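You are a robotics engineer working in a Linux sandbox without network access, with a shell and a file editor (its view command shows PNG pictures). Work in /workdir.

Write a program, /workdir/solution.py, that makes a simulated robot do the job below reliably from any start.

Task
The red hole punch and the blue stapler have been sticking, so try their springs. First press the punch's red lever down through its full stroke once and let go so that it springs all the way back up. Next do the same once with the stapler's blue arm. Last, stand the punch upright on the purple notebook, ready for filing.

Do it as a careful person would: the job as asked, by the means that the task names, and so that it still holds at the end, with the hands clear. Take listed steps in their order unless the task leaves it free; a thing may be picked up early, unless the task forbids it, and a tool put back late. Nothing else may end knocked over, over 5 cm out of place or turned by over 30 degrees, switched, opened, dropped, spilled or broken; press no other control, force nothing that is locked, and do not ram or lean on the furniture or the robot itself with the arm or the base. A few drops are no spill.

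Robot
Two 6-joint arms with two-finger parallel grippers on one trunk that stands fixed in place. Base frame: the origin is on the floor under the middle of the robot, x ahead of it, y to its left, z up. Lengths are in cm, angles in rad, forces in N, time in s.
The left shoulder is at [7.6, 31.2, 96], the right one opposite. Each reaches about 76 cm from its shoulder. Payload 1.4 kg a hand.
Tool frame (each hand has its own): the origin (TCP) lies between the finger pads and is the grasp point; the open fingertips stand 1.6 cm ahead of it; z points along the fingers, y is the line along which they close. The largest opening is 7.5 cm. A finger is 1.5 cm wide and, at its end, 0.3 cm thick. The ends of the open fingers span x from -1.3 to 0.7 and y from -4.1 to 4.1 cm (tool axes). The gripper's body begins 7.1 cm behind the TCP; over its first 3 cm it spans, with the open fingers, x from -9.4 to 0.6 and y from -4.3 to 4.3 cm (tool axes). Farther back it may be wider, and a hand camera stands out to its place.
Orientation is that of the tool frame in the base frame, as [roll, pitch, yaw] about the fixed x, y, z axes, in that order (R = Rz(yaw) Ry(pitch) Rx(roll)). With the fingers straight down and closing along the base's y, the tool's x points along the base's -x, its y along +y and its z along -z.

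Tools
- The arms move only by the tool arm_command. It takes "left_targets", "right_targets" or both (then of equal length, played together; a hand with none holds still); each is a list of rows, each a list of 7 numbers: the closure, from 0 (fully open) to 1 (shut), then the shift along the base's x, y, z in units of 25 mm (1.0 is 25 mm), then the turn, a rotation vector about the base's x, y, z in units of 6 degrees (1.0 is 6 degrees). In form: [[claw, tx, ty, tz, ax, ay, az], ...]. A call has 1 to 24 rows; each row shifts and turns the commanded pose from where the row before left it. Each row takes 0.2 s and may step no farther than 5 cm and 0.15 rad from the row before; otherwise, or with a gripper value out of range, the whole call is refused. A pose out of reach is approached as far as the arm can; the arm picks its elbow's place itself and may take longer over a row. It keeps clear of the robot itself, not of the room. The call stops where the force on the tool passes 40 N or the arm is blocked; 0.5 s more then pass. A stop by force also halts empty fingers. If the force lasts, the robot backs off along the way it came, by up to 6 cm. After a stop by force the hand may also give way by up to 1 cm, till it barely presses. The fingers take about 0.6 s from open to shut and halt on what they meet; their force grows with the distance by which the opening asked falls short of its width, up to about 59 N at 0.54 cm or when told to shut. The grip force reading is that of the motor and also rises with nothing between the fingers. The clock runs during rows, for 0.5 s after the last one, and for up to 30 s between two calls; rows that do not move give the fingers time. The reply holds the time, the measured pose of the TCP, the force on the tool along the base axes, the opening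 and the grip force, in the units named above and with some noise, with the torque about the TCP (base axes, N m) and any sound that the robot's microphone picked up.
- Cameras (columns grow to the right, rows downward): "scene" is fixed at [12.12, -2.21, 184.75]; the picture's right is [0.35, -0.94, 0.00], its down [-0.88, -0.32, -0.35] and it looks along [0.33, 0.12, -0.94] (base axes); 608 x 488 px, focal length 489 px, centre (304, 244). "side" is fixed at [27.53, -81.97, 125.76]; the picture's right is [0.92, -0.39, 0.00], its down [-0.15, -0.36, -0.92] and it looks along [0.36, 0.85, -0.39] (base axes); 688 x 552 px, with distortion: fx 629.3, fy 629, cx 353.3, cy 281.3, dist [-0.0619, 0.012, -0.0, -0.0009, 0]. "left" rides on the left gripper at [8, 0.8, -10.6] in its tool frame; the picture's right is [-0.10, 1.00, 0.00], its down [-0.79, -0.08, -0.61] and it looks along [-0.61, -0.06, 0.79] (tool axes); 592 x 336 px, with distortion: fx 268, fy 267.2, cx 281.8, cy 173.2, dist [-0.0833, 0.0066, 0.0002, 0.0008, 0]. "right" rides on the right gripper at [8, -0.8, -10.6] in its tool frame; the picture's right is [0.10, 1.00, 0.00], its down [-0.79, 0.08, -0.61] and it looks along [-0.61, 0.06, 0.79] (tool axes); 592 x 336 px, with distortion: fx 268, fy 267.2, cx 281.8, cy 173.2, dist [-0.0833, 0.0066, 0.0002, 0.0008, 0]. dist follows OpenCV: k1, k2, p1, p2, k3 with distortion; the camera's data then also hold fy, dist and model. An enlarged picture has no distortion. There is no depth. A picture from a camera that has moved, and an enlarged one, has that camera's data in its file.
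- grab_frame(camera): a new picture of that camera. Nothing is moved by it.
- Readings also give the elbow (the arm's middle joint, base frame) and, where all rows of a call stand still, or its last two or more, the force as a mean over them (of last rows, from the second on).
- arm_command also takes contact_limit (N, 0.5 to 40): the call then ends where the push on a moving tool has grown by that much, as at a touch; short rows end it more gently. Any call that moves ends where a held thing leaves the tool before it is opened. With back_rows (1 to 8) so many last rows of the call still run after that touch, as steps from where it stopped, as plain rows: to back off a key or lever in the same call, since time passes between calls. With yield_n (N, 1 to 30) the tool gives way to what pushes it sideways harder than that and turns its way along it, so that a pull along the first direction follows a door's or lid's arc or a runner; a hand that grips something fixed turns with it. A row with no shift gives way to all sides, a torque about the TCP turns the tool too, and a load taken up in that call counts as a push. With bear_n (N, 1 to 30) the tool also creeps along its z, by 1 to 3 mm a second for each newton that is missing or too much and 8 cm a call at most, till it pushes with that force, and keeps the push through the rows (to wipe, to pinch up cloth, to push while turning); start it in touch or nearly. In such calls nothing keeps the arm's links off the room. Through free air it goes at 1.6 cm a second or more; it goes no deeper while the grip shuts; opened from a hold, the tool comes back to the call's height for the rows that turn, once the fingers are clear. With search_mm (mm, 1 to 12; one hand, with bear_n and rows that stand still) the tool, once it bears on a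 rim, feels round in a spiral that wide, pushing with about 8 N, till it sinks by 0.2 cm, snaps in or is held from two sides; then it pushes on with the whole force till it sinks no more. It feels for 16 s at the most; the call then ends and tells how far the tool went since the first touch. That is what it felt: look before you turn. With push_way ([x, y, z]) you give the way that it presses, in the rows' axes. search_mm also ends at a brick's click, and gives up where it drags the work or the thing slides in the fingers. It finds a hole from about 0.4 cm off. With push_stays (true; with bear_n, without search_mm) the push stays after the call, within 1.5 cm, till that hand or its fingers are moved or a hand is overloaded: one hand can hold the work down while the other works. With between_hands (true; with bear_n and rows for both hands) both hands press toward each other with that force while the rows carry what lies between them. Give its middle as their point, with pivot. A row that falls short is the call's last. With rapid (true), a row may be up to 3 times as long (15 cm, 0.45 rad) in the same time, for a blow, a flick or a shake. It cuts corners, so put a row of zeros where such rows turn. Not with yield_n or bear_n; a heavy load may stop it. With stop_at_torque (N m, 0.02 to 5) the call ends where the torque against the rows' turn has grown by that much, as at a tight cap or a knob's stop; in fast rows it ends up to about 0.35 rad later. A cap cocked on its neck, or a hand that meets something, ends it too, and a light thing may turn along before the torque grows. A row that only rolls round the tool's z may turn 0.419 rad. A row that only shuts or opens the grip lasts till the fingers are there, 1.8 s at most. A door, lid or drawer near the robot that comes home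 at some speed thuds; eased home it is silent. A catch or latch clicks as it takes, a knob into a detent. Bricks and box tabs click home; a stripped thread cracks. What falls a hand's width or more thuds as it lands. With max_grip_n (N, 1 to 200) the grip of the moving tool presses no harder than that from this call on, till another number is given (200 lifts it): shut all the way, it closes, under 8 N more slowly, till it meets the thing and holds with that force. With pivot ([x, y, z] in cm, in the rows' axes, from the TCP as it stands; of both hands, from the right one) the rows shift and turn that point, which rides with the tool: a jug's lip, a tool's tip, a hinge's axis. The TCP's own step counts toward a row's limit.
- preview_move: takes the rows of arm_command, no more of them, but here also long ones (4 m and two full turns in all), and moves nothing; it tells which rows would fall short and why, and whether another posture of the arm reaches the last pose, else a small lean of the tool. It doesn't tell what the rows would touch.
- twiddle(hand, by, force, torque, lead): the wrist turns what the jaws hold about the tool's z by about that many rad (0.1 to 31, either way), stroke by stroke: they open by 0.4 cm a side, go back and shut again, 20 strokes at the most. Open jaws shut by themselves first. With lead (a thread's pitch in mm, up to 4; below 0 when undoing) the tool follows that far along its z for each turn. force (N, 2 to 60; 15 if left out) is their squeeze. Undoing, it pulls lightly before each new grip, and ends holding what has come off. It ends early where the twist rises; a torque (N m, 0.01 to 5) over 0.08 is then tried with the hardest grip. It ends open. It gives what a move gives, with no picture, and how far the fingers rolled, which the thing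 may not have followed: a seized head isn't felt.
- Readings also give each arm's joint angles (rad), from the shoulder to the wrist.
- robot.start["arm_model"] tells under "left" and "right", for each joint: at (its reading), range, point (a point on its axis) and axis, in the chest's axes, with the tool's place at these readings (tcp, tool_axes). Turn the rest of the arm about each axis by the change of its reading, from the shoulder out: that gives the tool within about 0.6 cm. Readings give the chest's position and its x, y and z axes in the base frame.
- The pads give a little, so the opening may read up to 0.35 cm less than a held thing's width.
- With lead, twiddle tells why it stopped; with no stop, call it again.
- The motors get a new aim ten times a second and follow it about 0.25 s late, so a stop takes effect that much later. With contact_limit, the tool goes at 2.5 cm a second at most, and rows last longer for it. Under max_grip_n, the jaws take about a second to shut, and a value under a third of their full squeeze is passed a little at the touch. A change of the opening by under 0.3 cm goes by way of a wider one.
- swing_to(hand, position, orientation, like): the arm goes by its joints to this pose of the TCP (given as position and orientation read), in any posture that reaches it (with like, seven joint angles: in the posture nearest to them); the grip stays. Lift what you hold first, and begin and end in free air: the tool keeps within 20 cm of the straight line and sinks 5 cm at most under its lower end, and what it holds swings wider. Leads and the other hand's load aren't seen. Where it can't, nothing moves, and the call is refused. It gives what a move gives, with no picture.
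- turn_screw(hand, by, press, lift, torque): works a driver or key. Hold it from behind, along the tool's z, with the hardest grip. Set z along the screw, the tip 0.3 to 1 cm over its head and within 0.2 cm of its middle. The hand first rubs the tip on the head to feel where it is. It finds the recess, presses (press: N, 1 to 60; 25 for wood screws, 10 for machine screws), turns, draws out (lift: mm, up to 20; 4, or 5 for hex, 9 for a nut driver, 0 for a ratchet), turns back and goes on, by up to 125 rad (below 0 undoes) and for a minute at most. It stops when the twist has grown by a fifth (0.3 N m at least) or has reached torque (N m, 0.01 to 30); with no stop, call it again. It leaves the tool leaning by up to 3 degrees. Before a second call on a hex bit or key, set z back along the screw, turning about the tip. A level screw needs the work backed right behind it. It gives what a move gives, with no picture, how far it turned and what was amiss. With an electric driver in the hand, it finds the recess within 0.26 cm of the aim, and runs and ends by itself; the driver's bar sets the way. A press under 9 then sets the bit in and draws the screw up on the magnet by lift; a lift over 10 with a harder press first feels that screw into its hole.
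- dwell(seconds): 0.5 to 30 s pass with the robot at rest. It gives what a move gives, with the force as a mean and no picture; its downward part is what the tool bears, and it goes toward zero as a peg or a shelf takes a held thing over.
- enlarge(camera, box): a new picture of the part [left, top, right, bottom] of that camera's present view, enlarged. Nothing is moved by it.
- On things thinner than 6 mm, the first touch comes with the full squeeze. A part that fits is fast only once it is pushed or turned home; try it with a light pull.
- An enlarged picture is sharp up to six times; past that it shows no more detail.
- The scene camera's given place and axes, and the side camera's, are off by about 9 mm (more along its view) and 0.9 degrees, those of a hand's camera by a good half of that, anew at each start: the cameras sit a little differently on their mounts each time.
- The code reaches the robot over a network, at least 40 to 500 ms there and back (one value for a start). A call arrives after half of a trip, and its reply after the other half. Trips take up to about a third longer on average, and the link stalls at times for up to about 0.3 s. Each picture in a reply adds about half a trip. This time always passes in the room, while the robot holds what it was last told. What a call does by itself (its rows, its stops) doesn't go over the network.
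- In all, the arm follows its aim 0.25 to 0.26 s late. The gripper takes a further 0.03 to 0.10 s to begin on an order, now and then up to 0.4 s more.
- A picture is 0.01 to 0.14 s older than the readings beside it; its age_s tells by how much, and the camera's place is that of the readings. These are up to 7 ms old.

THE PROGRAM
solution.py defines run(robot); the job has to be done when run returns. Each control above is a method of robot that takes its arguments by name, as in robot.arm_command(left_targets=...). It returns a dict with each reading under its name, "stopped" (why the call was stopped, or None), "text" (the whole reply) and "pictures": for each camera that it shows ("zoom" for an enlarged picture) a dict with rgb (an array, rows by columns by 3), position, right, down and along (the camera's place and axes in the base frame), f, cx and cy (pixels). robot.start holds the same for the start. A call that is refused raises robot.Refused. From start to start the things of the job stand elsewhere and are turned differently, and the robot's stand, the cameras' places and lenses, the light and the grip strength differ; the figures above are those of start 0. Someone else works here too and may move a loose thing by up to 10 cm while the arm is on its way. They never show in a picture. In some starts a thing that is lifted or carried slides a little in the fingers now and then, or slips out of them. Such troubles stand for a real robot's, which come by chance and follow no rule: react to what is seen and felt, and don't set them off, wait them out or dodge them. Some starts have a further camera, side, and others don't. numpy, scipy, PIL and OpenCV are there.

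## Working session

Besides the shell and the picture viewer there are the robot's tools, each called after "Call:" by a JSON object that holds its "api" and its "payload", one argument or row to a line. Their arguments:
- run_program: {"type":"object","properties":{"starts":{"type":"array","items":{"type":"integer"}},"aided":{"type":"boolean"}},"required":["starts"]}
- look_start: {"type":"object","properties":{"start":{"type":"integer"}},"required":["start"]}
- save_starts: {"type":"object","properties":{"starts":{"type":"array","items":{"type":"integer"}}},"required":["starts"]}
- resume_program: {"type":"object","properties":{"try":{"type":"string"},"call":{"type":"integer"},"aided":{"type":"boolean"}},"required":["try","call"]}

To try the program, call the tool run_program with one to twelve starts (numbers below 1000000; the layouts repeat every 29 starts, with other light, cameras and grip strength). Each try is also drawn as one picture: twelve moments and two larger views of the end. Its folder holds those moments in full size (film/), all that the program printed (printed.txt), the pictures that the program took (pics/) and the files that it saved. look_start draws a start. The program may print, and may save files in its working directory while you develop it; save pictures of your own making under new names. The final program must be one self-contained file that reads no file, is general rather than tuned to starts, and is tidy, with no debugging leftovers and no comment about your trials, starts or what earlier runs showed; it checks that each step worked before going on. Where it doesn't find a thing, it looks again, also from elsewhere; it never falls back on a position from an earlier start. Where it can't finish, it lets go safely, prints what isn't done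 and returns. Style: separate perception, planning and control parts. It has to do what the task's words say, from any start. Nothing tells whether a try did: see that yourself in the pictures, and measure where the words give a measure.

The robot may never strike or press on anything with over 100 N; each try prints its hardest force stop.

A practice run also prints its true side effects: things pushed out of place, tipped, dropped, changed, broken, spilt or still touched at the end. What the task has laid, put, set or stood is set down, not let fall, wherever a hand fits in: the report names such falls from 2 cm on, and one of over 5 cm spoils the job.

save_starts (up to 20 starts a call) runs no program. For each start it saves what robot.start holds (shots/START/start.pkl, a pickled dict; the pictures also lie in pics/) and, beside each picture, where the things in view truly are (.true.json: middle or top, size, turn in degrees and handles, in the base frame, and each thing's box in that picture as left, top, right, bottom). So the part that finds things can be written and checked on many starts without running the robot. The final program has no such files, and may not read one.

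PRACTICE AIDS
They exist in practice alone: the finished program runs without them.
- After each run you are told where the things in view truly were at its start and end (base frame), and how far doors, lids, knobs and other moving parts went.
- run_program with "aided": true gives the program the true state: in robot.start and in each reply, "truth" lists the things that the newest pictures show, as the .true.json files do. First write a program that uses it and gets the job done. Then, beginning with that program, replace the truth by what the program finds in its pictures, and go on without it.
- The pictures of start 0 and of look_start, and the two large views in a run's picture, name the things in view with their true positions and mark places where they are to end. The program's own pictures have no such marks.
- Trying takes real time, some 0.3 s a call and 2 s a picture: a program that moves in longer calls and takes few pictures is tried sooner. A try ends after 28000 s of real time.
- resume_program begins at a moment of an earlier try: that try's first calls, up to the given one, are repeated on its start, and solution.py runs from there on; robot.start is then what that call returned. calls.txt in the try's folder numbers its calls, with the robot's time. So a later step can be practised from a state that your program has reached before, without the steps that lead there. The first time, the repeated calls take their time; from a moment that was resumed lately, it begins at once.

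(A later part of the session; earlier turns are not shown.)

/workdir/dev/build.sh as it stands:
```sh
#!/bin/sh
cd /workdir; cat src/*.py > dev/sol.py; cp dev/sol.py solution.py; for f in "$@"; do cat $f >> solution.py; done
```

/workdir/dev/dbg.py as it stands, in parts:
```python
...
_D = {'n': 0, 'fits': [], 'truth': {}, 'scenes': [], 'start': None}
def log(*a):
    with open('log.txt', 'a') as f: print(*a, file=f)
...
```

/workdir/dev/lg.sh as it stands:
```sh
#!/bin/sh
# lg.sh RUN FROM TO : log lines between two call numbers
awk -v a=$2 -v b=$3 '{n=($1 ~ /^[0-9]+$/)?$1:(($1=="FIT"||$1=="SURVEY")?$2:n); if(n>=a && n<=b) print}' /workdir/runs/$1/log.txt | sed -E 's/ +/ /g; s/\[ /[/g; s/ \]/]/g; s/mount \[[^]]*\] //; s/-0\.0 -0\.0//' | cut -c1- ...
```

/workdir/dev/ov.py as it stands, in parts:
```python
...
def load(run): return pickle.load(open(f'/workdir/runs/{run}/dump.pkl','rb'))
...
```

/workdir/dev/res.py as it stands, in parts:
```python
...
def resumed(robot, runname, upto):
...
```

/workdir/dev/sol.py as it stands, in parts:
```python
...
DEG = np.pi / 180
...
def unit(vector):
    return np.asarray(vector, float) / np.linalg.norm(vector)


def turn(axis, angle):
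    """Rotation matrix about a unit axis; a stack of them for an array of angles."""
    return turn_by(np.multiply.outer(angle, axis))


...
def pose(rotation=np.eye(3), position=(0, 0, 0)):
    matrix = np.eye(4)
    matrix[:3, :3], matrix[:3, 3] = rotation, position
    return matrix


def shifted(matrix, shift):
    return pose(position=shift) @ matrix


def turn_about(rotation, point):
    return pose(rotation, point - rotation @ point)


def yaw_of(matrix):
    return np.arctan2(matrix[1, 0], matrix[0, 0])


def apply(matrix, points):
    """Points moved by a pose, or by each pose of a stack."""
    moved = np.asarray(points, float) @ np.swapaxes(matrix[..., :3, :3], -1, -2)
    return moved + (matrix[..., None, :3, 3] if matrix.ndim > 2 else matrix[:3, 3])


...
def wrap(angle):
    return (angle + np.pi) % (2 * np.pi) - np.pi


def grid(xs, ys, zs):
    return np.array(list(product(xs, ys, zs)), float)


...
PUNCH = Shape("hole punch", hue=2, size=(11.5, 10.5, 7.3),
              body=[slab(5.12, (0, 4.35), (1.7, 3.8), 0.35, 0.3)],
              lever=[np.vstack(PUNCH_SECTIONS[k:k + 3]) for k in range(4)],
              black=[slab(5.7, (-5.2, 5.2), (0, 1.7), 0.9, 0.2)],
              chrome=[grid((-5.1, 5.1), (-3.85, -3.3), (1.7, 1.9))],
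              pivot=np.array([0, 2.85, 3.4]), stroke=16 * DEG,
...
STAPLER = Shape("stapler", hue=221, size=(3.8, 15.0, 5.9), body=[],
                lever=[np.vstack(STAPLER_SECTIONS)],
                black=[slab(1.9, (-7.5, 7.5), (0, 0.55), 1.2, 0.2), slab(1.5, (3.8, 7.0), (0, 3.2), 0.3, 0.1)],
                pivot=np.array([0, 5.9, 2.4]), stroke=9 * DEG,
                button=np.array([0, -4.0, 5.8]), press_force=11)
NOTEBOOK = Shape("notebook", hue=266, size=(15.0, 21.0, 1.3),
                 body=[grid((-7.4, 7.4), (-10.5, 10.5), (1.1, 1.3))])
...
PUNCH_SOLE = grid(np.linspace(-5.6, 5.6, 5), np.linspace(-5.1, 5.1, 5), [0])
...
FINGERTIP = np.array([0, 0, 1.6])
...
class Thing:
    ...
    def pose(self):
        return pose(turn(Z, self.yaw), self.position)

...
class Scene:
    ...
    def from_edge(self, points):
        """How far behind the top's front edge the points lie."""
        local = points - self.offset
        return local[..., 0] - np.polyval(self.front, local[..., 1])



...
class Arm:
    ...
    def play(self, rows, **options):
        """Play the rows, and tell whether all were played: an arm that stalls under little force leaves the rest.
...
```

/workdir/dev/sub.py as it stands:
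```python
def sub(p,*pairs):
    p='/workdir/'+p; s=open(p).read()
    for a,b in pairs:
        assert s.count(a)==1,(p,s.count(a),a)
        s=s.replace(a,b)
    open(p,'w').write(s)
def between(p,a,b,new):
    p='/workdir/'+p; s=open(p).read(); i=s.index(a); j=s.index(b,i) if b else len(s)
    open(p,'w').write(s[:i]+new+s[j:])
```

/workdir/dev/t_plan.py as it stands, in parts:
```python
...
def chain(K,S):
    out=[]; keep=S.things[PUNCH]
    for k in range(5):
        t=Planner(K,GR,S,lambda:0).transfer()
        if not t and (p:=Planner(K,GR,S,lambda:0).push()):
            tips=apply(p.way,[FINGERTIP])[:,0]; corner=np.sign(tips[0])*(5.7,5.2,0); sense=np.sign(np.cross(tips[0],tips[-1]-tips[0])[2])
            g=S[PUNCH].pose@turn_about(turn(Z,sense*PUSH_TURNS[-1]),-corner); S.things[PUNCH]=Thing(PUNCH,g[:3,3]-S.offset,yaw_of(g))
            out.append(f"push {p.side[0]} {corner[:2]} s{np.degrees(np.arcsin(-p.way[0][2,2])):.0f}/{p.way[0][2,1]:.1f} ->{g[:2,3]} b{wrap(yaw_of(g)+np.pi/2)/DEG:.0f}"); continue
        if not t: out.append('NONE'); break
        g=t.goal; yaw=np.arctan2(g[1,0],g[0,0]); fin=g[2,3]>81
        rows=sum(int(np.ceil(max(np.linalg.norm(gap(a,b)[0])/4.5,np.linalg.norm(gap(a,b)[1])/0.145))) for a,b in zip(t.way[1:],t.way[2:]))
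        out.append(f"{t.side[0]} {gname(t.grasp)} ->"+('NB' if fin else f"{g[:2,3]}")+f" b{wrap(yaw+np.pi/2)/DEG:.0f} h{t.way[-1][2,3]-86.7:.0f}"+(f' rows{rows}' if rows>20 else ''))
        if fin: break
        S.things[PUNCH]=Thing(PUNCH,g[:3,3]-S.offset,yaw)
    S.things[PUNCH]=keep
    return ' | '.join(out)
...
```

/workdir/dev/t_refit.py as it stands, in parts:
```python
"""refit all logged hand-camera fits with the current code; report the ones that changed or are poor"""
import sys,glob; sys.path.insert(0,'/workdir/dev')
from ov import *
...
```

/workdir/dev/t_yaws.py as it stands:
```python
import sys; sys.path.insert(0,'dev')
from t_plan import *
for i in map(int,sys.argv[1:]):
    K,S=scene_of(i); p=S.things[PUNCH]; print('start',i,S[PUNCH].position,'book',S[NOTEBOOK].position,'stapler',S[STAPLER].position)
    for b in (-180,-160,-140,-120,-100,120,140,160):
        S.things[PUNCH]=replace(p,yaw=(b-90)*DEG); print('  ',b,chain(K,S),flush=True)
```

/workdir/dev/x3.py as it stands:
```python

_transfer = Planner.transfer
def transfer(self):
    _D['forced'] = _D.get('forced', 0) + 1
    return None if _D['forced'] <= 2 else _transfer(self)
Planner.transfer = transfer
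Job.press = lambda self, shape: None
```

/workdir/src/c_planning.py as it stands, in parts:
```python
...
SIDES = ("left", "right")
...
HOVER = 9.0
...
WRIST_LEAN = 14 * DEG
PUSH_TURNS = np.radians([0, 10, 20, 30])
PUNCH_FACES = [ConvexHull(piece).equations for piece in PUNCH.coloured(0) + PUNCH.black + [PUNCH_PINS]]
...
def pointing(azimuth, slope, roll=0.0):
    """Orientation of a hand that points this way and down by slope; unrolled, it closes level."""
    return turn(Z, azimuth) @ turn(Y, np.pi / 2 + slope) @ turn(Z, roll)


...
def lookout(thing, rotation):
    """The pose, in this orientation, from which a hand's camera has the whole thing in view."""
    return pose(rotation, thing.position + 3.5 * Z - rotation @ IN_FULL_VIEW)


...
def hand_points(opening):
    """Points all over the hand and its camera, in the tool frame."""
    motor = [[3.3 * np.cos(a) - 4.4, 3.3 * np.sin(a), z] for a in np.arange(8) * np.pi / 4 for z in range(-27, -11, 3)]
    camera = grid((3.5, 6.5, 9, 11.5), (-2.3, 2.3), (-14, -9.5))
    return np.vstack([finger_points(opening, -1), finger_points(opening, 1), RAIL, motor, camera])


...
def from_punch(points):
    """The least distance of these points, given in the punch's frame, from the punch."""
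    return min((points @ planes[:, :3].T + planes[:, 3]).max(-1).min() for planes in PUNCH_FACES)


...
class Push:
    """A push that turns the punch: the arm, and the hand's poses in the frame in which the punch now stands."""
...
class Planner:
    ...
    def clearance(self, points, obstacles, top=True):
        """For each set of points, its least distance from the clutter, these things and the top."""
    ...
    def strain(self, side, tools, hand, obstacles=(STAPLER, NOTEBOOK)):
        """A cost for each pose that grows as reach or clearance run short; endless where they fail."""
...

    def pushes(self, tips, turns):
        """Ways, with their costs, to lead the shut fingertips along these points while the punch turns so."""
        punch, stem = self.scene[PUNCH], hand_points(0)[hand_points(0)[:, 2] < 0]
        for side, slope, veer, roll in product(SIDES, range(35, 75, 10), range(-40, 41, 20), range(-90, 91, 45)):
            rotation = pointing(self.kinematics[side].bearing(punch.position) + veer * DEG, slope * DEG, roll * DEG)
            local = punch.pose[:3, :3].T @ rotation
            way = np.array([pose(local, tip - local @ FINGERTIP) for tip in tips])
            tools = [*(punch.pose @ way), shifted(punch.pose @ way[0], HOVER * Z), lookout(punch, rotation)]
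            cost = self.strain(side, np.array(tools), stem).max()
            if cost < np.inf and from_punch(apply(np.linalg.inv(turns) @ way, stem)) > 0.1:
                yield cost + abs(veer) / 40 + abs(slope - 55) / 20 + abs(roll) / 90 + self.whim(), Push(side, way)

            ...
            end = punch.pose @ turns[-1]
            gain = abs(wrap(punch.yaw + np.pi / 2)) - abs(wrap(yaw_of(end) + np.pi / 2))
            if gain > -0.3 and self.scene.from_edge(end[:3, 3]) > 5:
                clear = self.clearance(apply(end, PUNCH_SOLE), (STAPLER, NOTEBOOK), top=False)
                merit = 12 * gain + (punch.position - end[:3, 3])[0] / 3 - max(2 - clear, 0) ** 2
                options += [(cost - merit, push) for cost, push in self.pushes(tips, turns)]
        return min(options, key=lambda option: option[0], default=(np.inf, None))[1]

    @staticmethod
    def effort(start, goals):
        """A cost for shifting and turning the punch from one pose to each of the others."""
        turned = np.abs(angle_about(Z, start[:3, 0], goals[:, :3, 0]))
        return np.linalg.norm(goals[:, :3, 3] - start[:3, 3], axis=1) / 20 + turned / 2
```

```bash
cd /workdir && sh dev/lg.sh 023_start2 0 50 170; echo; sh dev/lg.sh 023_start10 0 78 170
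```

```text
 1 l swing -> [22.06 52.09 99.98] F [3.6 3.3 3.3] w 7.49 sl75 P[66.7, 22.7, 81.9] y137 t0  
 2 r [0. 0. 8.07] -> [39.6 -30.01 95.85] F [-0.2 0.2 -1.9] w 7.49 sl89 P[66.7, 22.7, 81.9] y137 t0  
 3 r swing -> [22.15 -52.24 99.99] F [3. -3.9 3.] w 7.49 sl75 P[66.7, 22.7, 81.9] y137 t0  
SURVEY 5 hole punch [65.31 24.98 80.02] y137 m0.98; stapler [62.59 12.17 80.] y-90 m0.95; notebook [64.21 -20.65 79.99] y89 m0.98; off [0. 0. 0.] front [-0.03 49.67]
PLAN push left [7.5 3.5 1.] [0.08 8.18 1.] [-0.55 -0.18 -0.82]
 6 l swing -> [54.47 29.7 93.3] F [-4.3 -0.1 -0.5] w 7.49 sl55 P[66.7, 22.7, 81.9] y137 t0  
FIT 7 hole punch [67.36 22.49 79.] yaw 137.1 ang -0.0 skew [-0.78 -1.35 0.91] m 0.97 c 13 d [2.05 -2.48 -1.01] ERR [0.66 -0.21 -1.] 0.1
 8 l [0. 0. 0.] -> [54.57 29.73 93.34] F [-5.6 -0.7 -0.9] w 0.0 sl55 P[66.7, 22.7, 81.9] y137 t0  
 9 l [4.08 -4.31 -3.02] -> [58.37 25.76 90.24] F [-9. 0.8 -0.6] w 0.0 sl56 P[66.7, 22.7, 81.9] y137 t0  
FIT 10 hole punch [67.29 22.34 79.17] yaw 137.5 ang -0.0 skew [-0.96 -1.3 1.3] m 0.97 c 9 d [-0.07 -0.15 0.17] ERR [0.59 -0.36 -0.83] 0.5
 11 l [0.19 -0.54 -5.26] -> [59.23 25.07 85.57] F [-0.1 0.5 2.2] w 0.0 sl56 P[66.7, 22.7, 81.9] y137 t0  
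 12 l [-0.67 0.15 -0.59] -> [58.44 25.13 84.39] F [4.5 -0.1 1.2] w 0.0 sl57 P[66.7, 22.7, 81.9] y137 t0  
 13 l [0.12 0.09 0.59] -> [58.45 25.18 84.34] F [5. -0.7 -1.1] w 0.0 sl57 P[66.7, 22.7, 81.9] y137 t0  
 14 l [0.11 0.04 0.64] -> [58.5 25.16 84.59] F [2.6 -0.8 -1.5] w 0.0 sl57 P[66.7, 22.7, 81.9] y137 t0  
FIT 15 hole punch [67.39 22.42 79.34] yaw 138.0 ang -0.0 skew [-2.02 -1.47 1.22] m 0.91 c 19 d [0.11 0.08 0.17] ERR [0.69 -0.28 -0.66] 1.0
 16 l [0.14 0.04 -2.94] -> [59.13 25.16 83.29] F [-0.9 0.5 1.7] w 0.0 sl56 P[66.7, 22.7, 81.9] y137 t0  
 17 l [-0.49 0.04 -1.64] -> [58.39 25.37 81.42] F [-8.1 0.4 0.8] w 0.0 sl57 P[66.7, 22.7, 81.9] y137 t0  
 18 l [0.25 -0.17 0.23] -> [58.61 25.28 81.42] F [-3.6 0.9 -0.7] w 0.0 sl57 P[66.7, 22.7, 81.9] y137 t0  
 19 l [1.13 -3.62 0.23] -> [59.05 22.54 81.35] F [-10.2 1.6 1.2] w 0.0 sl59 P[67.3, 22.1, 81.9] y142 t0  
 20 l [0.69 -0.88 0.3] -> [59.21 21.49 81.46] F [2.3 0.3 1.3] w 0.0 sl59 P[67.7, 22.0, 81.9] y144 t0  
 21 l [0.96 -2.34 0.19] -> [61.14 18.44 82.11] F [-5.1 2.3 0.9] w 0.0 sl54 P[67.8, 22.0, 81.9] y144 t0  
 22 l [-0.97 0.71 -0.46] -> [60.42 19. 81.79] F [-3.7 1.3 0.6] w 0.0 sl57 P[67.8, 22.0, 81.9] y144 t0  
 23 l [0.6 -2.24 -0.14] -> [61.01 16.88 81.73] F [-6.9 2.6 0.5] w 0.0 sl57 P[67.8, 22.0, 81.9] y144 t0  
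 24 l [-0.76 2.32 9.39] -> [60. 19.09 89.48] F [0.8 -0.1 -3.4] w 0.0 sl58 P[67.8, 22.0, 81.9] y144 t0  
 25 l [0. 0. 7.02] -> [60.33 18.97 98.07] F [-10.6 2.1 -3.] w 0.0 sl56 P[67.8, 22.0, 81.9] y144 t0  
 26 l swing -> [22.19 52.32 100.01] F [0.1 -1.2 -0.9] w 0.0 sl75 P[67.8, 22.0, 81.9] y144 t0  
 27 l [0. 0. 0.] -> [22.11 52.13 99.96] F [1.2 1.4 0.7] w 7.49 sl75 P[67.8, 22.0, 81.9] y144 t0  
SURVEY 29 hole punch [68.45 21.8 80.02] y144 m0.98; stapler [64.65 9.69 80.] y-90 m0.96; notebook [66.24 -23.12 79.99] y89 m0.99; off [2.05 -2.48 0.] front [-0.03 49.65]
PLAN push left [7.5 3.5 1.] [0.08 8.18 1.] [-0.57 -0.08 -0.82]
 30 l swing -> [57.95 26.86 93.48] F [-8.6 -0.7 -2.1] w 7.49 sl55 P[67.8, 22.0, 81.9] y144 t0  
FIT 31 hole punch [68.4 21.76 79.12] yaw 144.9 ang 0.0 skew [-0.82 -1.28 1.26] m 0.97 c 13 d [-0.05 -0.04 -0.9] ERR [0.6 -0.24 -0.88] 0.9
 32 l [0. 0. 0.] -> [58.08 27.05 93.46] F [-3. -0.5 0.1] w 0.0 sl55 P[67.8, 22.0, 81.9] y144 t0  
 33 l [1.35 -3.42 -3.03] -> [59.37 23.77 90.4] F [-4.6 0.9 -0.3] w 0.0 sl57 P[67.8, 22.0, 81.9] y144 t0  
FIT 34 hole punch [68.36 21.65 79.34] yaw 144.7 ang 0.0 skew [-0.63 -1.55 1.78] m 0.97 c 11 d [-0.03 -0.11 0.22] ERR [0.56 -0.35 -0.66] 0.7
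 35 l [0.03 -0.22 -5.24] -> [59.81 23.6 85.77] F [5.1 0.4 2.4] w 0.0 sl56 P[67.8, 22.0, 81.9] y144 t0  
 36 l [-0.41 -0.05 -0.61] -> [59.47 23.58 85.] F [1.9 0.1 1.6] w 0.0 sl57 P[67.8, 22.0, 81.9] y144 t0  
FIT 37 hole punch [68.3 21.49 79.46] yaw 144.3 ang 0.0 skew [-1.15 -2.38 2.12] m 0.95 c 16 d [-0.07 -0.16 0.12] ERR [0.5 -0.51 -0.54] 0.3
 38 l [-0.12 -0.13 -3.23] -> [59.25 23.53 81.5] F [7. -1.5 -0.1] w 0.0 sl58 P[67.8, 22.0, 81.9] y144 t0  
 39 l [1.58 -3.48 0.27] -> [60.14 19.98 81.66] F [-6.7 0.6 1.3] w 0.0 sl59 P[67.9, 22.0, 81.9] y145 t0  
 40 l [0.69 0.07 0.11] -> [61.15 20. 81.85] F [3.6 -0.9 0.1] w 0.0 sl57 P[67.9, 22.0, 81.9] y145 t0  
 41 l [0.38 -2.4 -0.08] -> [61.68 17.62 81.7] F [-13.5 2.1 0.6] w 0.0 sl57 P[67.9, 22.0, 81.9] y145 t0  
 42 l [0.96 -2.3 0.07] -> [62.69 15.34 81.81] F [-9.3 2.5 -0.4] w 0.0 sl57 P[67.9, 22.0, 81.9] y145 t0  
 43 l [-1.11 2.39 9.41] -> [61.61 17.54 89.89] F [-1.9 -0.5 -1.5] w 0.0 sl58 P[67.9, 22.0, 81.9] y145 t0  
 44 l [0. 0. 6.61] -> [61.32 17.63 96.94] F [-2.1 0. 0.5] w 0.0 sl57 P[67.9, 22.0, 81.9] y145 t0  
 45 l swing -> [22.11 52.04 99.41] F [3.2 1.5 -0.9] w 0.0 sl76 P[67.9, 22.0, 81.9] y145 t0  
 46 l [0. 0. 0.] -> [21.97 51.92 99.72] F [-0.5 -0.9 -2.5] w 7.49 sl76 P[67.9, 22.0, 81.9] y145 t0  
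SURVEY 48 hole punch [68.56 21.75 80.02] y145 m0.98; stapler [64.62 9.67 80.] y-90 m0.96; notebook [66.21 -23.15 79.99] y89 m0.98; off [2.02 -2.5 0.] front [-0.03 49.65]
PLAN left d105/m55/n final [64.71 -23.13 81.29] yaw 150 h 16.2
 49 l swing -> [61.67 26.14 97.49] F [-11.1 -1. -2.8] w 7.49 sl50 P[67.9, 22.0, 81.9] y145 t0  
FIT 50 hole punch [68.34 22.3 78.92] yaw 143.8 ang -0.0 skew [0.38 0.14 0.71] m 0.99 c 6 d [-0.22 0.54 -1.09] ERR [0.44 0.3 -1.08] -1.2

 1 l swing -> [22.03 52.21 99.96] F [1.6 3.1 0.5] w 7.5 sl75 P[66.7, 17.7, 81.9] y-7 t0  
 2 r swing -> [22.05 -52.08 99.93] F [1.8 -1.4 1.] w 7.5 sl75 P[66.7, 17.7, 81.9] y-7 t0  
SURVEY 4 hole punch [66.6 17.51 79.99] y-8 m0.94; stapler [59.04 4.79 79.99] y-90 m0.97; notebook [59.51 -24.77 79.98] y100 m0.99; off [0. 0. 0.] front [-0.01 46.36]
PLAN push left [-4. -7. 1.] [-8.05 0.78 1.] [0.71 -0.05 -0.71]
 5 l swing -> [55.76 15.41 94.51] F [0.5 -0.4 2.2] w 7.5 sl44 P[66.7, 17.7, 81.9] y-7 t0  
FIT 6 hole punch [67.03 18.82 79.68] yaw -3.8 ang 0.0 skew [3.16 0.47 1.11] m 0.97 c 48 d [0.44 1.32 -0.32] ERR [0.33 1.12 -0.32] 3.2
 7 l [0. 0. 0.] -> [55.74 15.53 94.24] F [-1. -0.3 1.4] w 0.0 sl45 P[66.7, 17.7, 81.9] y-7 t0  
 8 l [5.72 -3.27 -3.43] -> [61.09 12.68 90.39] F [-8.1 2.7 0.8] w 0.0 sl45 P[66.7, 17.7, 81.9] y-7 t0  
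FIT 9 hole punch [66.82 18.22 79.85] yaw -3.5 ang 0.0 skew [2.96 0.8 1.5] m 0.95 c 25 d [-0.22 -0.6 0.17] ERR [0.12 0.52 -0.15] 3.5
 10 l [0.19 -1.05 -4.91] -> [62.06 11.13 87.25] F [0.7 0.3 2.5] w 0.0 sl41 P[66.7, 17.7, 81.9] y-7 t0  
 11 l [-0.78 0.5 -1.77] -> [62.04 11.15 86.85] F [-8.4 2. 5.9] w 0.0 sl41 P[66.7, 17.7, 81.9] y-7 t0 2.4 -0.0 
 12 l [-0.76 0.48 -1.37] -> [62.03 11.21 86.66] F [-4.9 0.4 6.9] w 0.0 sl41 P[66.7, 17.7, 81.9] y-7 t0 3.6 -0.0 
 13 l [-0.75 0.42 -1.18] -> [61.98 11.14 86.45] F [-4.3 -0.6 6.1] w 0.0 sl42 P[66.7, 17.7, 81.9] y-7 t0 4.6 -0.0 
 14 l [-0.7 0.49 -0.97] -> [61.99 11.13 86.33] F [-0.6 -1.8 6.7] w 0.0 sl42 P[66.7, 17.7, 81.9] y-7 t0 5.5 -0.0 
 15 l [-0.71 0.5 -0.85] -> [61.94 11.16 86.21] F [-1.7 -2.1 7.9] w 0.0 sl42 P[66.7, 17.7, 81.9] y-7 t0 5.9 -0.0 
FIT 16 hole punch [67.29 18.81 79.18] yaw -4.5 ang 0.0 skew [1.38 -1.83 1.98] m 0.53 c 28 d [0.47 0.59 -0.66] ERR [0.59 1.11 -0.82] 2.5
>>> Trying again: the hole punch is not to be seen where it was
 17 l [0. 0. 17.25] -> [57.72 13.78 95.44] F [0.3 0. -2.8] w 0.0 sl56 P[66.7, 17.7, 81.9] y-7 t0  
 18 l swing -> [22.16 52.36 99.95] F [1.9 1.1 -0.1] w 0.0 sl75 P[66.7, 17.7, 81.9] y-7 t0  
 19 l [0. 0. 0.] -> [22.18 52.33 99.96] F [1.9 2. 1.] w 7.49 sl75 P[66.7, 17.7, 81.9] y-7 t0  
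SURVEY 21 hole punch [67.06 18.87 79.99] y-7 m0.95; stapler [59.47 6.11 79.99] y-90 m0.97; notebook [59.94 -23.45 79.98] y100 m0.99; off [0.44 1.32 0.] front [-0.01 46.36
PLAN push left [-4. -7. 1.] [-8.05 0.78 1.] [0.71 -0.04 -0.71]
 22 l swing -> [56.41 16.65 94.55] F [-4.1 -0.2 1.3] w 7.49 sl44 P[66.7, 17.7, 81.9] y-7 t0  
FIT 23 hole punch [67.12 18.93 79.65] yaw -3.1 ang 0.0 skew [2.99 0.62 1.73] m 0.97 c 45 d [0.06 0.06 -0.34] ERR [0.42 1.23 -0.35] 3.9
 24 l [0. 0. 0.] -> [56.29 16.63 94.42] F [0.2 -0.3 1.7] w 0.0 sl44 P[66.7, 17.7, 81.9] y-7 t0  
 25 l [5.33 -4.36 -3.63] -> [61.51 12.5 90.46] F [-9.8 3.3 0.3] w 0.0 sl45 P[66.7, 17.7, 81.9] y-7 t0  
FIT 26 hole punch [66.81 18.29 79.87] yaw -2.5 ang 0.0 skew [2.91 0.52 1.98] m 0.95 c 27 d [-0.3 -0.63 0.21] ERR [0.11 0.59 -0.13] 4.5
 27 l [-0.13 -0.92 -4.96] -> [62.02 11.26 86.95] F [-4.4 1.6 4.6] w 0.0 sl42 P[66.7, 17.8, 81.9] y-7 t0  
 28 l [-0.64 0.32 -1.45] -> [61.84 11.1 86.4] F [2.8 -1.3 3.7] w 0.0 sl43 P[66.8, 17.8, 81.9] y-7 t0 0.0 -0.0 
 29 l [-0.46 0.48 -0.9] -> [61.84 11.1 86.3] F [1.6 -2.1 4.7] w 0.0 sl42 P[66.8, 17.8, 81.9] y-7 t0 0.5 -0.0 
 30 l [-0.46 0.48 -0.8] -> [61.52 11.17 85.85] F [-0.4 -1.9 4.] w 0.0 sl43 P[66.8, 17.8, 81.9] y-7 t0  
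 31 l [-0.14 0.41 -0.35] -> [60. 12.79 82.58] F [-5.4 0.3 1.6] w 0.0 sl50 P[66.8, 17.8, 81.9] y-7 t0  
 32 l [1.38 -1.21 2.92] -> [60.6 12.19 83.38] F [4.6 -1.4 -2.2] w 0.0 sl47 P[66.8, 17.8, 81.9] y-7 t0  
>>> Trying again: the left hand did not get where it was sent
 33 l [0. 0. 13.12] -> [61.26 12.12 96.65] F [1.5 -0.1 -2.2] w 0.0 sl46 P[66.8, 17.8, 81.9] y-7 t0  
 34 l swing -> [22.23 52.32 99.96] F [1.4 0.5 0.4] w 0.0 sl75 P[66.8, 17.8, 81.9] y-7 t0  
 35 l [0. 0. 0.] -> [22.11 52.17 99.89] F [1.5 1.6 0.8] w 7.48 sl75 P[66.8, 17.8, 81.9] y-7 t0  
SURVEY 37 hole punch [67.13 18.91 79.99] y-7 m0.95; stapler [59.51 6.14 79.99] y-90 m0.97; notebook [59.97 -23.42 79.98] y100 m0.99; off [0.46 1.35 0.] front [-0.01 46.36
PLAN left d-90/m35/u final [59.97 -23.42 81.28] yaw -40 h 16.2
 38 l swing -> [55.47 18.47 95.73] F [0.5 0.2 2.9] w 7.48 sl33 P[66.8, 17.8, 81.9] y-7 t0  
FIT 39 hole punch [67.09 18.28 79.31] yaw -4.2 ang 0.0 skew [3.26 0.21 -0.51] m 0.99 c 6 d [-0.04 -0.64 -0.68] ERR [0.29 0.48 -0.69] 2.8
 40 l [0. 0. 0.] -> [55.44 18.49 95.69] F [-0.8 0.4 1.3] w 5.38 sl34 P[66.8, 17.8, 81.9] y-7 t0  
 41 l [2.34 -1.64 -5.94] -> [57.53 17.11 89.19] F [-4.8 2.3 1.5] w 5.38 sl34 P[66.8, 17.8, 81.9] y-7 t0  
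FIT 42 hole punch [67.14 17.93 79.51] yaw -4.5 ang -0.0 skew [3.38 -0.15 -0.19] m 0.99 c 7 d [0.05 -0.34 0.2] ERR [0.34 0.13 -0.49] 2.5
 43 l [2.48 -1.08 -0.74] -> [60.06 16.12 88.81] F [-7.1 2.9 2.1] w 5.38 sl33 P[66.8, 17.8, 81.9] y-7 t0  
FIT 44 hole punch [67.07 17.84 79.58] yaw -4.4 ang -0.0 skew [3.45 -0.17 -0.07] m 0.99 c 6 d [-0.07 -0.1 0.06] ERR [0.27 0.04 -0.42] 2.6
 45 l [2.95 -0.93 -2.43] -> [62.94 15.04 86.35] F [-5. 2. 1.7] w 5.38 sl33 P[66.8, 17.8, 81.9] y-7 t0  
 46 l [0. 0. 0.] -> [63.93 14.87 87.8] F [-2.7 0.8 1.1] w 2.04 sl30 P[67.2, 17.9, 82.6] y-9 t8 (far_down 0 side -8)  
 47 l [1.93 0.22 9.33] -> [64.12 15.4 91.69] F [5.6 -1.1 -5.6] w 0.92 sl38 P[65.2, 17.9, 85.2] y-21 t37 (far_down 5 side -37)  
 48 l [0. 0. 0.] -> [64.11 15.39 91.67] F [-0.4 -0.3 -5.5] w 0.91 sl38 P[65.2, 17.9, 85.2] y-21 t37 (far_down 4 side -37)  
 49 l [-1.26 -0.23 10.78] -> [63.75 14.96 104.4] F [-0.1 -0.6 -2.3] w 0.0 sl-3 P[64.8, 13.3, 81.9] y7 t0  
 50 l [-0.9 0.2 -1.95] -> [63.75 15. 104.33] F [-0.7 0.1 -0.3] w 0.0 sl-3 P[64.8, 13.3, 81.9] y7 t0  : the held thing left the tool; the commanded pose is now the 
 51 l [0. 0. 0.] -> [63.74 14.98 104.35] F [-0.1 0.3 -0.5] w 5.4 sl-3 P[64.8, 13.3, 81.9] y7 t0  
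 52 l [0.01 0.02 -0.32] -> [63.8 15.06 104.31] F [-0.4 -0.7 2.] w 5.4 sl-3 P[64.8, 13.3, 81.9] y7 t0  
 53 l [-6.52 0.5 3.34] -> [57.64 15.42 107.4] F [4.5 -1.9 -1.1] w 5.4 sl-3 P[64.8, 13.3, 81.9] y7 t0  
>>> Trying again: the left arm stopped: stopped in row 1 (left hand): the held thing left the tool; the commanded pose is now the measured one
 54 l swing -> [21.98 52.06 99.47] F [1.9 0.8 -1.8] w 5.4 sl75 P[64.8, 13.3, 81.9] y7 t0  
 55 l [0. 0. 0.] -> [21.96 52.01 99.62] F [-0.2 -0.4 -2.3] w 7.5 sl76 P[64.8, 13.3, 81.9] y7 t0  
SURVEY 57 hole punch [65.08 14.46 80.] y7 m0.98; stapler [59.49 6.19 80.] y-89 m0.97; notebook [59.94 -23.41 79.97] y99 m0.99; off [0.44 1.32 0.] front [-0.01 46.34]
PLAN push left [-7.5 3.5 1.] [-0.08 8.18 1.] [0.57 -0.01 -0.82]
 58 l swing -> [53.33 13.22 93.37] F [-9.9 3.9 -1.4] w 7.5 sl55 P[64.8, 13.3, 81.9] y7 t0  
FIT 59 hole punch [65.11 14.4 79.61] yaw 10.7 ang 0.0 skew [2.98 0.59 0.94] m 0.96 c 36 d [0.02 -0.06 -0.39] ERR [0.31 1.1 -0.39] 3.7
 60 l [0. 0. 0.] -> [53.37 13.25 93.38] F [-1.4 0.2 0.3] w 0.0 sl55 P[64.8, 13.3, 81.9] y7 t0  
 61 l [2.81 3.04 -2.46] -> [55.95 16.4 90.86] F [-5. 1.3 -0.2] w 0.0 sl55 P[64.8, 13.3, 81.9] y7 t0  
FIT 62 hole punch [65.47 14.05 79.7] yaw 11.7 ang 0.0 skew [2.64 0.25 1.01] m 0.97 c 25 d [0.36 -0.35 0.09] ERR [0.67 0.75 -0.3] 4.7
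 63 l [0.56 -0.61 -5.35] -> [57.03 15.88 85.93] F [-1.6 2.1 1.6] w 0.0 sl55 P[64.8, 13.3, 81.9] y7 t0  
 64 l [-0.52 -0.09 -0.42] -> [56.43 15.84 85.14] F [1. -0.7 0.3] w 0.0 sl55 P[64.8, 13.3, 81.9] y7 t0  
FIT 65 hole punch [65.25 13.83 79.91] yaw 12.5 ang 0.0 skew [2.8 -1.08 1.3] m 0.95 c 41 d [-0.21 -0.22 0.21] ERR [0.45 0.53 -0.09] 5.5
 66 l [-0.16 -0.4 -2.92] -> [56.37 15.59 82.5] F [-2.5 0.8 1.6] w 0.0 sl56 P[64.8, 13.3, 81.9] y7 t0  
 67 l [2.6 2.4 -0.28] -> [57.74 16.61 82.35] F [-9.8 0.6 2.9] w 0.0 sl59 P[65.0, 13.4, 81.9] y6 t0  
 68 l [1.23 1.38 -0.13] -> [59.21 18.06 82.26] F [-1.6 -1.1 2.2] w 0.0 sl56 P[66.0, 13.8, 81.9] y-2 t0  
 69 l [1.37 1.9 -0.04] -> [61.2 20.8 81.74] F [1.8 -0.5 0.1] w 0.0 sl55 P[66.6, 14.1, 81.9] y-6 t0  
 70 l [-0.62 -0.84 0.48] -> [61.09 20.4 81.71] F [-2.9 1.2 -0.5] w 0.0 sl56 P[66.6, 14.1, 81.9] y-6 t0  
 71 l [-0.51 -0.44 0.51] -> [60.55 20.1 81.8] F [8.3 -0.8 -2.] w 0.0 sl57 P[66.6, 14.1, 81.9] y-6 t0  
 72 l [1.95 1.52 0.42] -> [62.3 21.19 83.35] F [-7.5 1. -0.4] w 0.0 sl56 P[66.6, 14.1, 81.9] y-6 t0  
 73 l [0.2 0.43 -1.13] -> [62.45 21.5 82.38] F [-11.1 2. 0.9] w 0.0 sl57 P[66.6, 14.1, 81.9] y-6 t0  
 74 l [-1.86 -1.74 9.43] -> [60.45 20.08 90.01] F [-0.1 0.3 -2.5] w 0.0 sl58 P[66.6, 14.1, 81.9] y-6 t0  
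 75 l [0. 0. 6.49] -> [60.84 20.03 98.3] F [-6.5 1.9 -1.1] w 0.0 sl56 P[66.6, 14.1, 81.9] y-6 t0  
 76 l swing -> [22.15 52.38 99.89] F [4. 4.1 2.8] w 0.0 sl75 P[66.6, 14.1, 81.9] y-6 t0  
 77 l [0. 0. 0.] -> [22.14 52.24 99.92] F [1.8 1.8 0.8] w 7.5 sl75 P[66.6, 14.1, 81.9] y-6 t0  
```

```bash
cd /workdir && cat > dev/x4.py <<'EOF'
CASE = ('023_start10', 48)
def rel(a):
    T = _D['truth']; t = T['hole punch']; l = T['hole punch lever']; c = np.array(t['centre']); ax = np.array(l['axis']); v = np.array(l['centre']) - c
    v -= ax * (v @ ax); w = np.cross(ax, v); z = unit(3.9 * v + 1.03 * (-w)); y = np.cross(z, ax)
    R = np.column_stack([ax, y, z]); P = pose(R, c - 1.9 * z); H = np.linalg.inv(P) @ a.pose
    log('   REL tcp', H[:3, 3], 'fingers', H[:3, 2], 'normal', H[:3, 1])
def experiment(robot):
    job = resumed(robot, *CASE[:2]); a = job.arms['left']; rel(a)
    D = pickle.load(open(f'/workdir/runs/{CASE[0]}/dump.pkl', 'rb'))
    rows = [m for m in D['moves'] if m[0] == 49][0][3]['left_targets']
    try:
        for row in rows: a.play([row]); rel(a)
    except Setback as e: log(e)
EOF
sh dev/build.sh dev/dbg.py dev/res.py dev/x4.py; sed -n '47,52p' runs/023_start10/calls.txt | cut -c1-200
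```

```text
47 78.9 s arm_command
48 80.5 s arm_command
49 83.2 s arm_command
50 84.3 s arm_command
51 87.1 s arm_command
52 88.3 s arm_command
```

Call:
{"api": "resume_program", "payload": {
  "try": "023_start10",
  "call": 48,
  "aided": true
}}

```text
start 10: the program ran to its end; ended at 89 s after 6 calls; force stops 0; side effects: none; picture: runs/024_start10/film.png
truly, at the start (base frame, cm): hole punch lever middle [66.6, 16.7, 85.8], turned to -0.0 degrees (shut 0.0, open 16.0); stapler arm middle [59.1, 5.0, 84.1], turned to -0.0 degrees (shut 0.0, open 9.0); hole punch middle [66.7, 17.7, 81.9], turned -7.0 degrees; notebook middle [59.8, -25.1, 80.6], turned 100.0 degrees; mug middle [60.7, -8.0, 84.7], turned 150.0 degrees
truly, at the end (base frame, cm): hole punch lever middle [67.2, 13.1, 88.2], turned to -0.0 degrees (shut 0.0, open 16.0); stapler arm middle [59.1, 4.9, 84.1], turned to -0.0 degrees (shut 0.0, open 9.0); hole punch middle [66.8, 12.5, 84.2], turned 33.0 degrees; notebook middle [59.8, -25.1, 80.6], turned 100.0 degrees; lid middle [78.7, -2.0, 101.0], turned -90.0 degrees; stapler middle [59.0, 4.9, 81.6], turned 0.0 degrees; pencil pot middle [79.7, 22.0, 84.9], turned 0.0 degrees; water bottle middle [78.7, -2.0, 90.6], turned -90.0 degrees; desk lamp plug middle [88.8, 31.0, 97.0], turned -90.0 degrees; mug middle [60.7, -8.0, 84.7], turned 150.0 degrees; paper tray middle [66.7, 46.0, 83.2], turned -90.0 degrees; tumbler middle [78.7, -15.0, 84.6], turned 0.0 degrees; blank sheet of paper middle [66.7, 46.0, 80.4], its own corners [[51.9, 35.5, 80.4], [81.5, 35.5, 80.4], [81.5, 56.5, 80.4], [51.9, 56.5, 80.4]], 100% lying open; sponge middle [58.7, -45.0, 81.6]; top sideboard drawer middle [61.1, 15.0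, 63.0], slid to 0.0 (shut 0.0, open 30.8); desk lamp cord middle [86.2, 43.7, 82.4]
truly, parts that move: hole punch lever turns from 0 (shut) to 16 (open) degrees: -0 at the start, -0 to 5.9 on the way, -0 at the end; stapler arm turns from 0 (shut) to 9 (open) degrees: -0 at the start, -0 to -0 on the way, -0 at the end; top sideboard drawer slides from 0 (shut) to 308 (open) mm: 0 at the start, 0 to 0 on the way, 0 at the end
```

```bash
cd /workdir && cut -c1-230 runs/024_start10/log.txt
```

```text
   REL tcp [-3.99 -3.09  6.78] fingers [ 1.    0.06 -0.02] normal [-0.    0.32  0.95]
  49 l [-0.21 -0.04  1.8 ] -> [63.45 15.41 92.04] F [ 8.1 -2.6 -5.7] w 0.91 sl35 P[64.8, 18.2, 85.5] y-19 t34 (far_down 3 side -34) -0.0 -0.0 
   REL tcp [-3.93 -3.32  6.96] fingers [ 0.99  0.07 -0.02] normal [-0.    0.33  0.94]
  50 l [-0.21 -0.04  1.8 ] -> [63.49 15.24 93.77] F [ 8.2 -2.8 -4.9] w 0.91 sl29 P[65.4, 17.9, 87.4] y-17 t28 (far_down 3 side -28) -0.0 -0.0 
   REL tcp [-3.88 -3.38  6.85] fingers [ 0.99  0.07 -0.01] normal [-0.01  0.3   0.95]
  51 l [-0.21 -0.04  1.8 ] -> [63.46 15.21 95.41] F [ 9.5 -2.  -5.1] w 0.91 sl23 P[66.0, 17.9, 89.3] y-15 t22 (far_down 1 side -22) -0.0 -0.0 
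   REL tcp [-3.88 -3.31  6.89] fingers [ 1.    0.07 -0.02] normal [-0.01  0.32  0.95]
  52 l [-0.21 -0.04  1.8 ] -> [63.65 15.05 97.15] F [ 6.1 -1.4 -3. ] w 0.91 sl16 P[66.7, 17.8, 91.4] y-13 t16 (far_down -1 side -16) -0.0 -0.0 
   REL tcp [-3.84 -3.29  6.84] fingers [ 1.    0.07 -0.01] normal [-0.01  0.32  0.95]
  53 l [-0.21 -0.04  1.8 ] -> [63.73 14.89 99.12] F [ 0.1 -0.5 -2.2] w 0.91 sl10 P[67.6, 17.8, 93.7] y-10 t10 (far_down -3 side -10) -0.0 -0.0 
   REL tcp [-4.14 -3.35  6.84] fingers [ 1.    0.06 -0.01] normal [-0.01  0.33  0.94]
  54 l [-0.21 -0.04  1.8 ] -> [ 63.95  14.81 104.78] F [ 2.  -0.8 -2.3] w 0.0 sl-3 P[66.7, 12.5, 84.2] y33 t22 (far_down 20 side -9) -0.0 -0.0 
   REL tcp [-4.3  -3.66 22.01] fingers [ 0.77 -0.63 -0.04] normal [-0.02 -0.1   1.  ]
```

View /workdir/runs/024_start10/film.png

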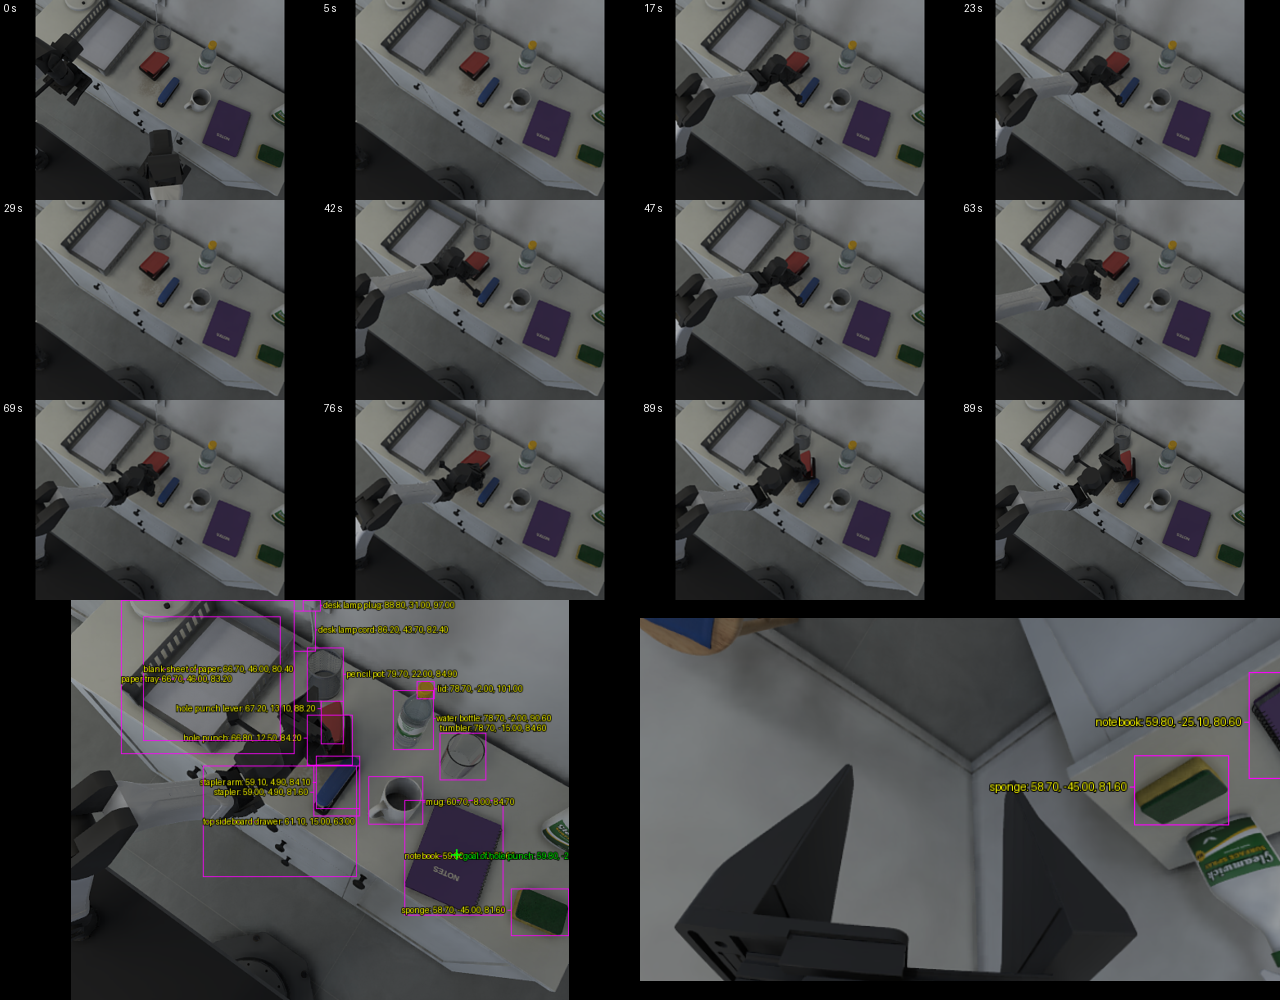

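```bash
cd /workdir && cat > /tmp/e7.py <<'EOF'
import sys; sys.path.insert(0,'/workdir/dev')
from sub import *
between('src/c_planning.py','    def pushes(self','    @staticmethod\n    def effort(','''    def pushes(self, corner, sense, turns):
        """Ways, with their costs, to lay the flank of the shut fingers against a corner and go along with the turns."""
        punch, hand = self.scene[PUNCH], hand_points(0)
        inward, along = sorted(-np.diag(np.sign(corner))[:2], key=lambda way: -sense * np.cross(corner, way)[2])
        for side, slope, splay in product(SIDES, range(50, 75, 5), range(-15, 46, 15)):
            heading = np.cos(splay * DEG) * along - np.sin(splay * DEG) * inward
            rotation = pointing(np.arctan2(heading[1], heading[0]), slope * DEG)
            touch = pose(rotation, corner + 3 * heading - 0.5 * inward + Z - rotation @ FINGERTIP)
            way = np.array([shifted(touch, -1.8 * inward), *(turns @ touch)])
            descent = np.array([shifted(way[0], height * Z) for height in np.linspace(0, HOVER, 5)])
            tools = [*(punch.pose @ way), punch.pose @ descent[-1], lookout(punch, (punch.pose @ touch)[:3, :3])]
            cost = self.strain(side, np.array(tools), hand[hand[:, 2] < 0]).max()
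            if cost < np.inf and from_punch(apply(descent, hand)) > 0.6:
                yield cost + abs(splay - 15) / 15 + abs(slope - 60) / 20 + self.whim(), Push(side, way)

    def push(self):
        """A push at a corner of the base that turns the punch about the far corner, lever toward the robot."""
        punch, options = self.scene[PUNCH], []
        for corner, sense in product(grid((-5.7, 5.7), (-5.2, 5.2), [0]), (-1, 1)):
            turns = np.array([turn_about(turn(Z, sense * angle), -corner) for angle in PUSH_TURNS])
            end = punch.pose @ turns[-1]
            gain = abs(wrap(punch.yaw + np.pi / 2)) - abs(wrap(yaw_of(end) + np.pi / 2))
            if gain > -0.3 and self.scene.from_edge(end[:3, 3]) > 5:
                clear = self.clearance(apply(end, PUNCH_SOLE), (STAPLER, NOTEBOOK), top=False)
                merit = 12 * gain + (punch.position - end[:3, 3])[0] / 3 - max(2 - clear, 0) ** 2
                options += [(cost - merit, push) for cost, push in self.pushes(corner, sense, turns)]
        return min(options, key=lambda option: option[0], default=(np.inf, None))[1]

''')
sub('src/c_planning.py',("np.radians([0, 10, 20, 30])","np.radians([10, 20, 30])"))
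sub('dev/t_plan.py',("corner=np.sign(tips[0])*(5.7,5.2,0)","corner=np.sign(tips[0]-3*unit(p.way[0][:3,2]*(1,1,0)))*(5.7,5.2,0)"))
EOF
python3 /tmp/e7.py; sh dev/build.sh dev/dbg.py dev/x3.py; (python3 dev/t_yaws.py 2 5 > /tmp/y1.txt &  python3 dev/t_yaws.py 7 10 > /tmp/y2.txt; wait); cat /tmp/y1.txt /tmp/y2.txt | grep -E "start|push|NONE" | cut -c1-170
```

```text
start 2 [66.7 22.7 80. ] book [ 65.7 -22.9  80. ] stapler [64.1  9.9 80. ]
   -180 push l [5.7 5.2] s55/0.0 ->[64.5 19.3] b-150 | l d90/m35/n ->NB b-110 h16
   -160 push l [5.7 5.2] s55/0.0 ->[65.8 18.8] b-130 | l d75/m35/n ->NB b-100 h16
   -140 NONE
   140 NONE
   160 push l [-5.7  5.2] s55/0.0 ->[65.8 26.6] b130 | l d-90/m45/u ->NB b40 h16
start 5 [61.5 31.5 80. ] book [ 60.6 -16.9  80. ] stapler [64.1 15.  80. ]
   -180 push l [-5.7  5.2] s60/0.0 ->[59.3 34.9] b150 | l d-90/m35/u ->NB b30 h16
   -160 push l [5.7 5.2] s50/0.0 ->[60.6 27.6] b-130 | l d75/m55/n ->NB b-120 h16
   -140 push l [5.7 5.2] s60/0.0 ->[62.  27.5] b-110 | l d90/m35/n ->NB b-130 h16
   -120 push l [5.7 5.2] s60/0.0 ->[63.3 28. ] b-90 | l d90/m35/n ->NB b-130 h16
start 7 [69.2 24.6 80. ] book [ 65.9 -27.   80. ] stapler [63.9  4.9 80. ]
   -180 NONE
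   -160 NONE
   -140 NONE
   -120 NONE
   -100 NONE
   120 NONE
   140 NONE
   160 NONE
start 10 [66.7 17.7 80. ] book [ 59.7 -24.6  80. ] stapler [59.2  5.  80. ]
   -180 push l [5.7 5.2] s55/0.0 ->[64.5 14.3] b-150 | l d90/m35/n ->NB b-100 h16
   -160 push l [5.7 5.2] s60/0.0 ->[65.8 13.8] b-130 | l d75/m35/n ->NB b-100 h16
   -140 NONE
   120 NONE
   140 NONE
   160 push l [-5.7  5.2] s55/0.0 ->[65.8 21.6] b130 | l d-90/m35/u ->NB b50 h16
```

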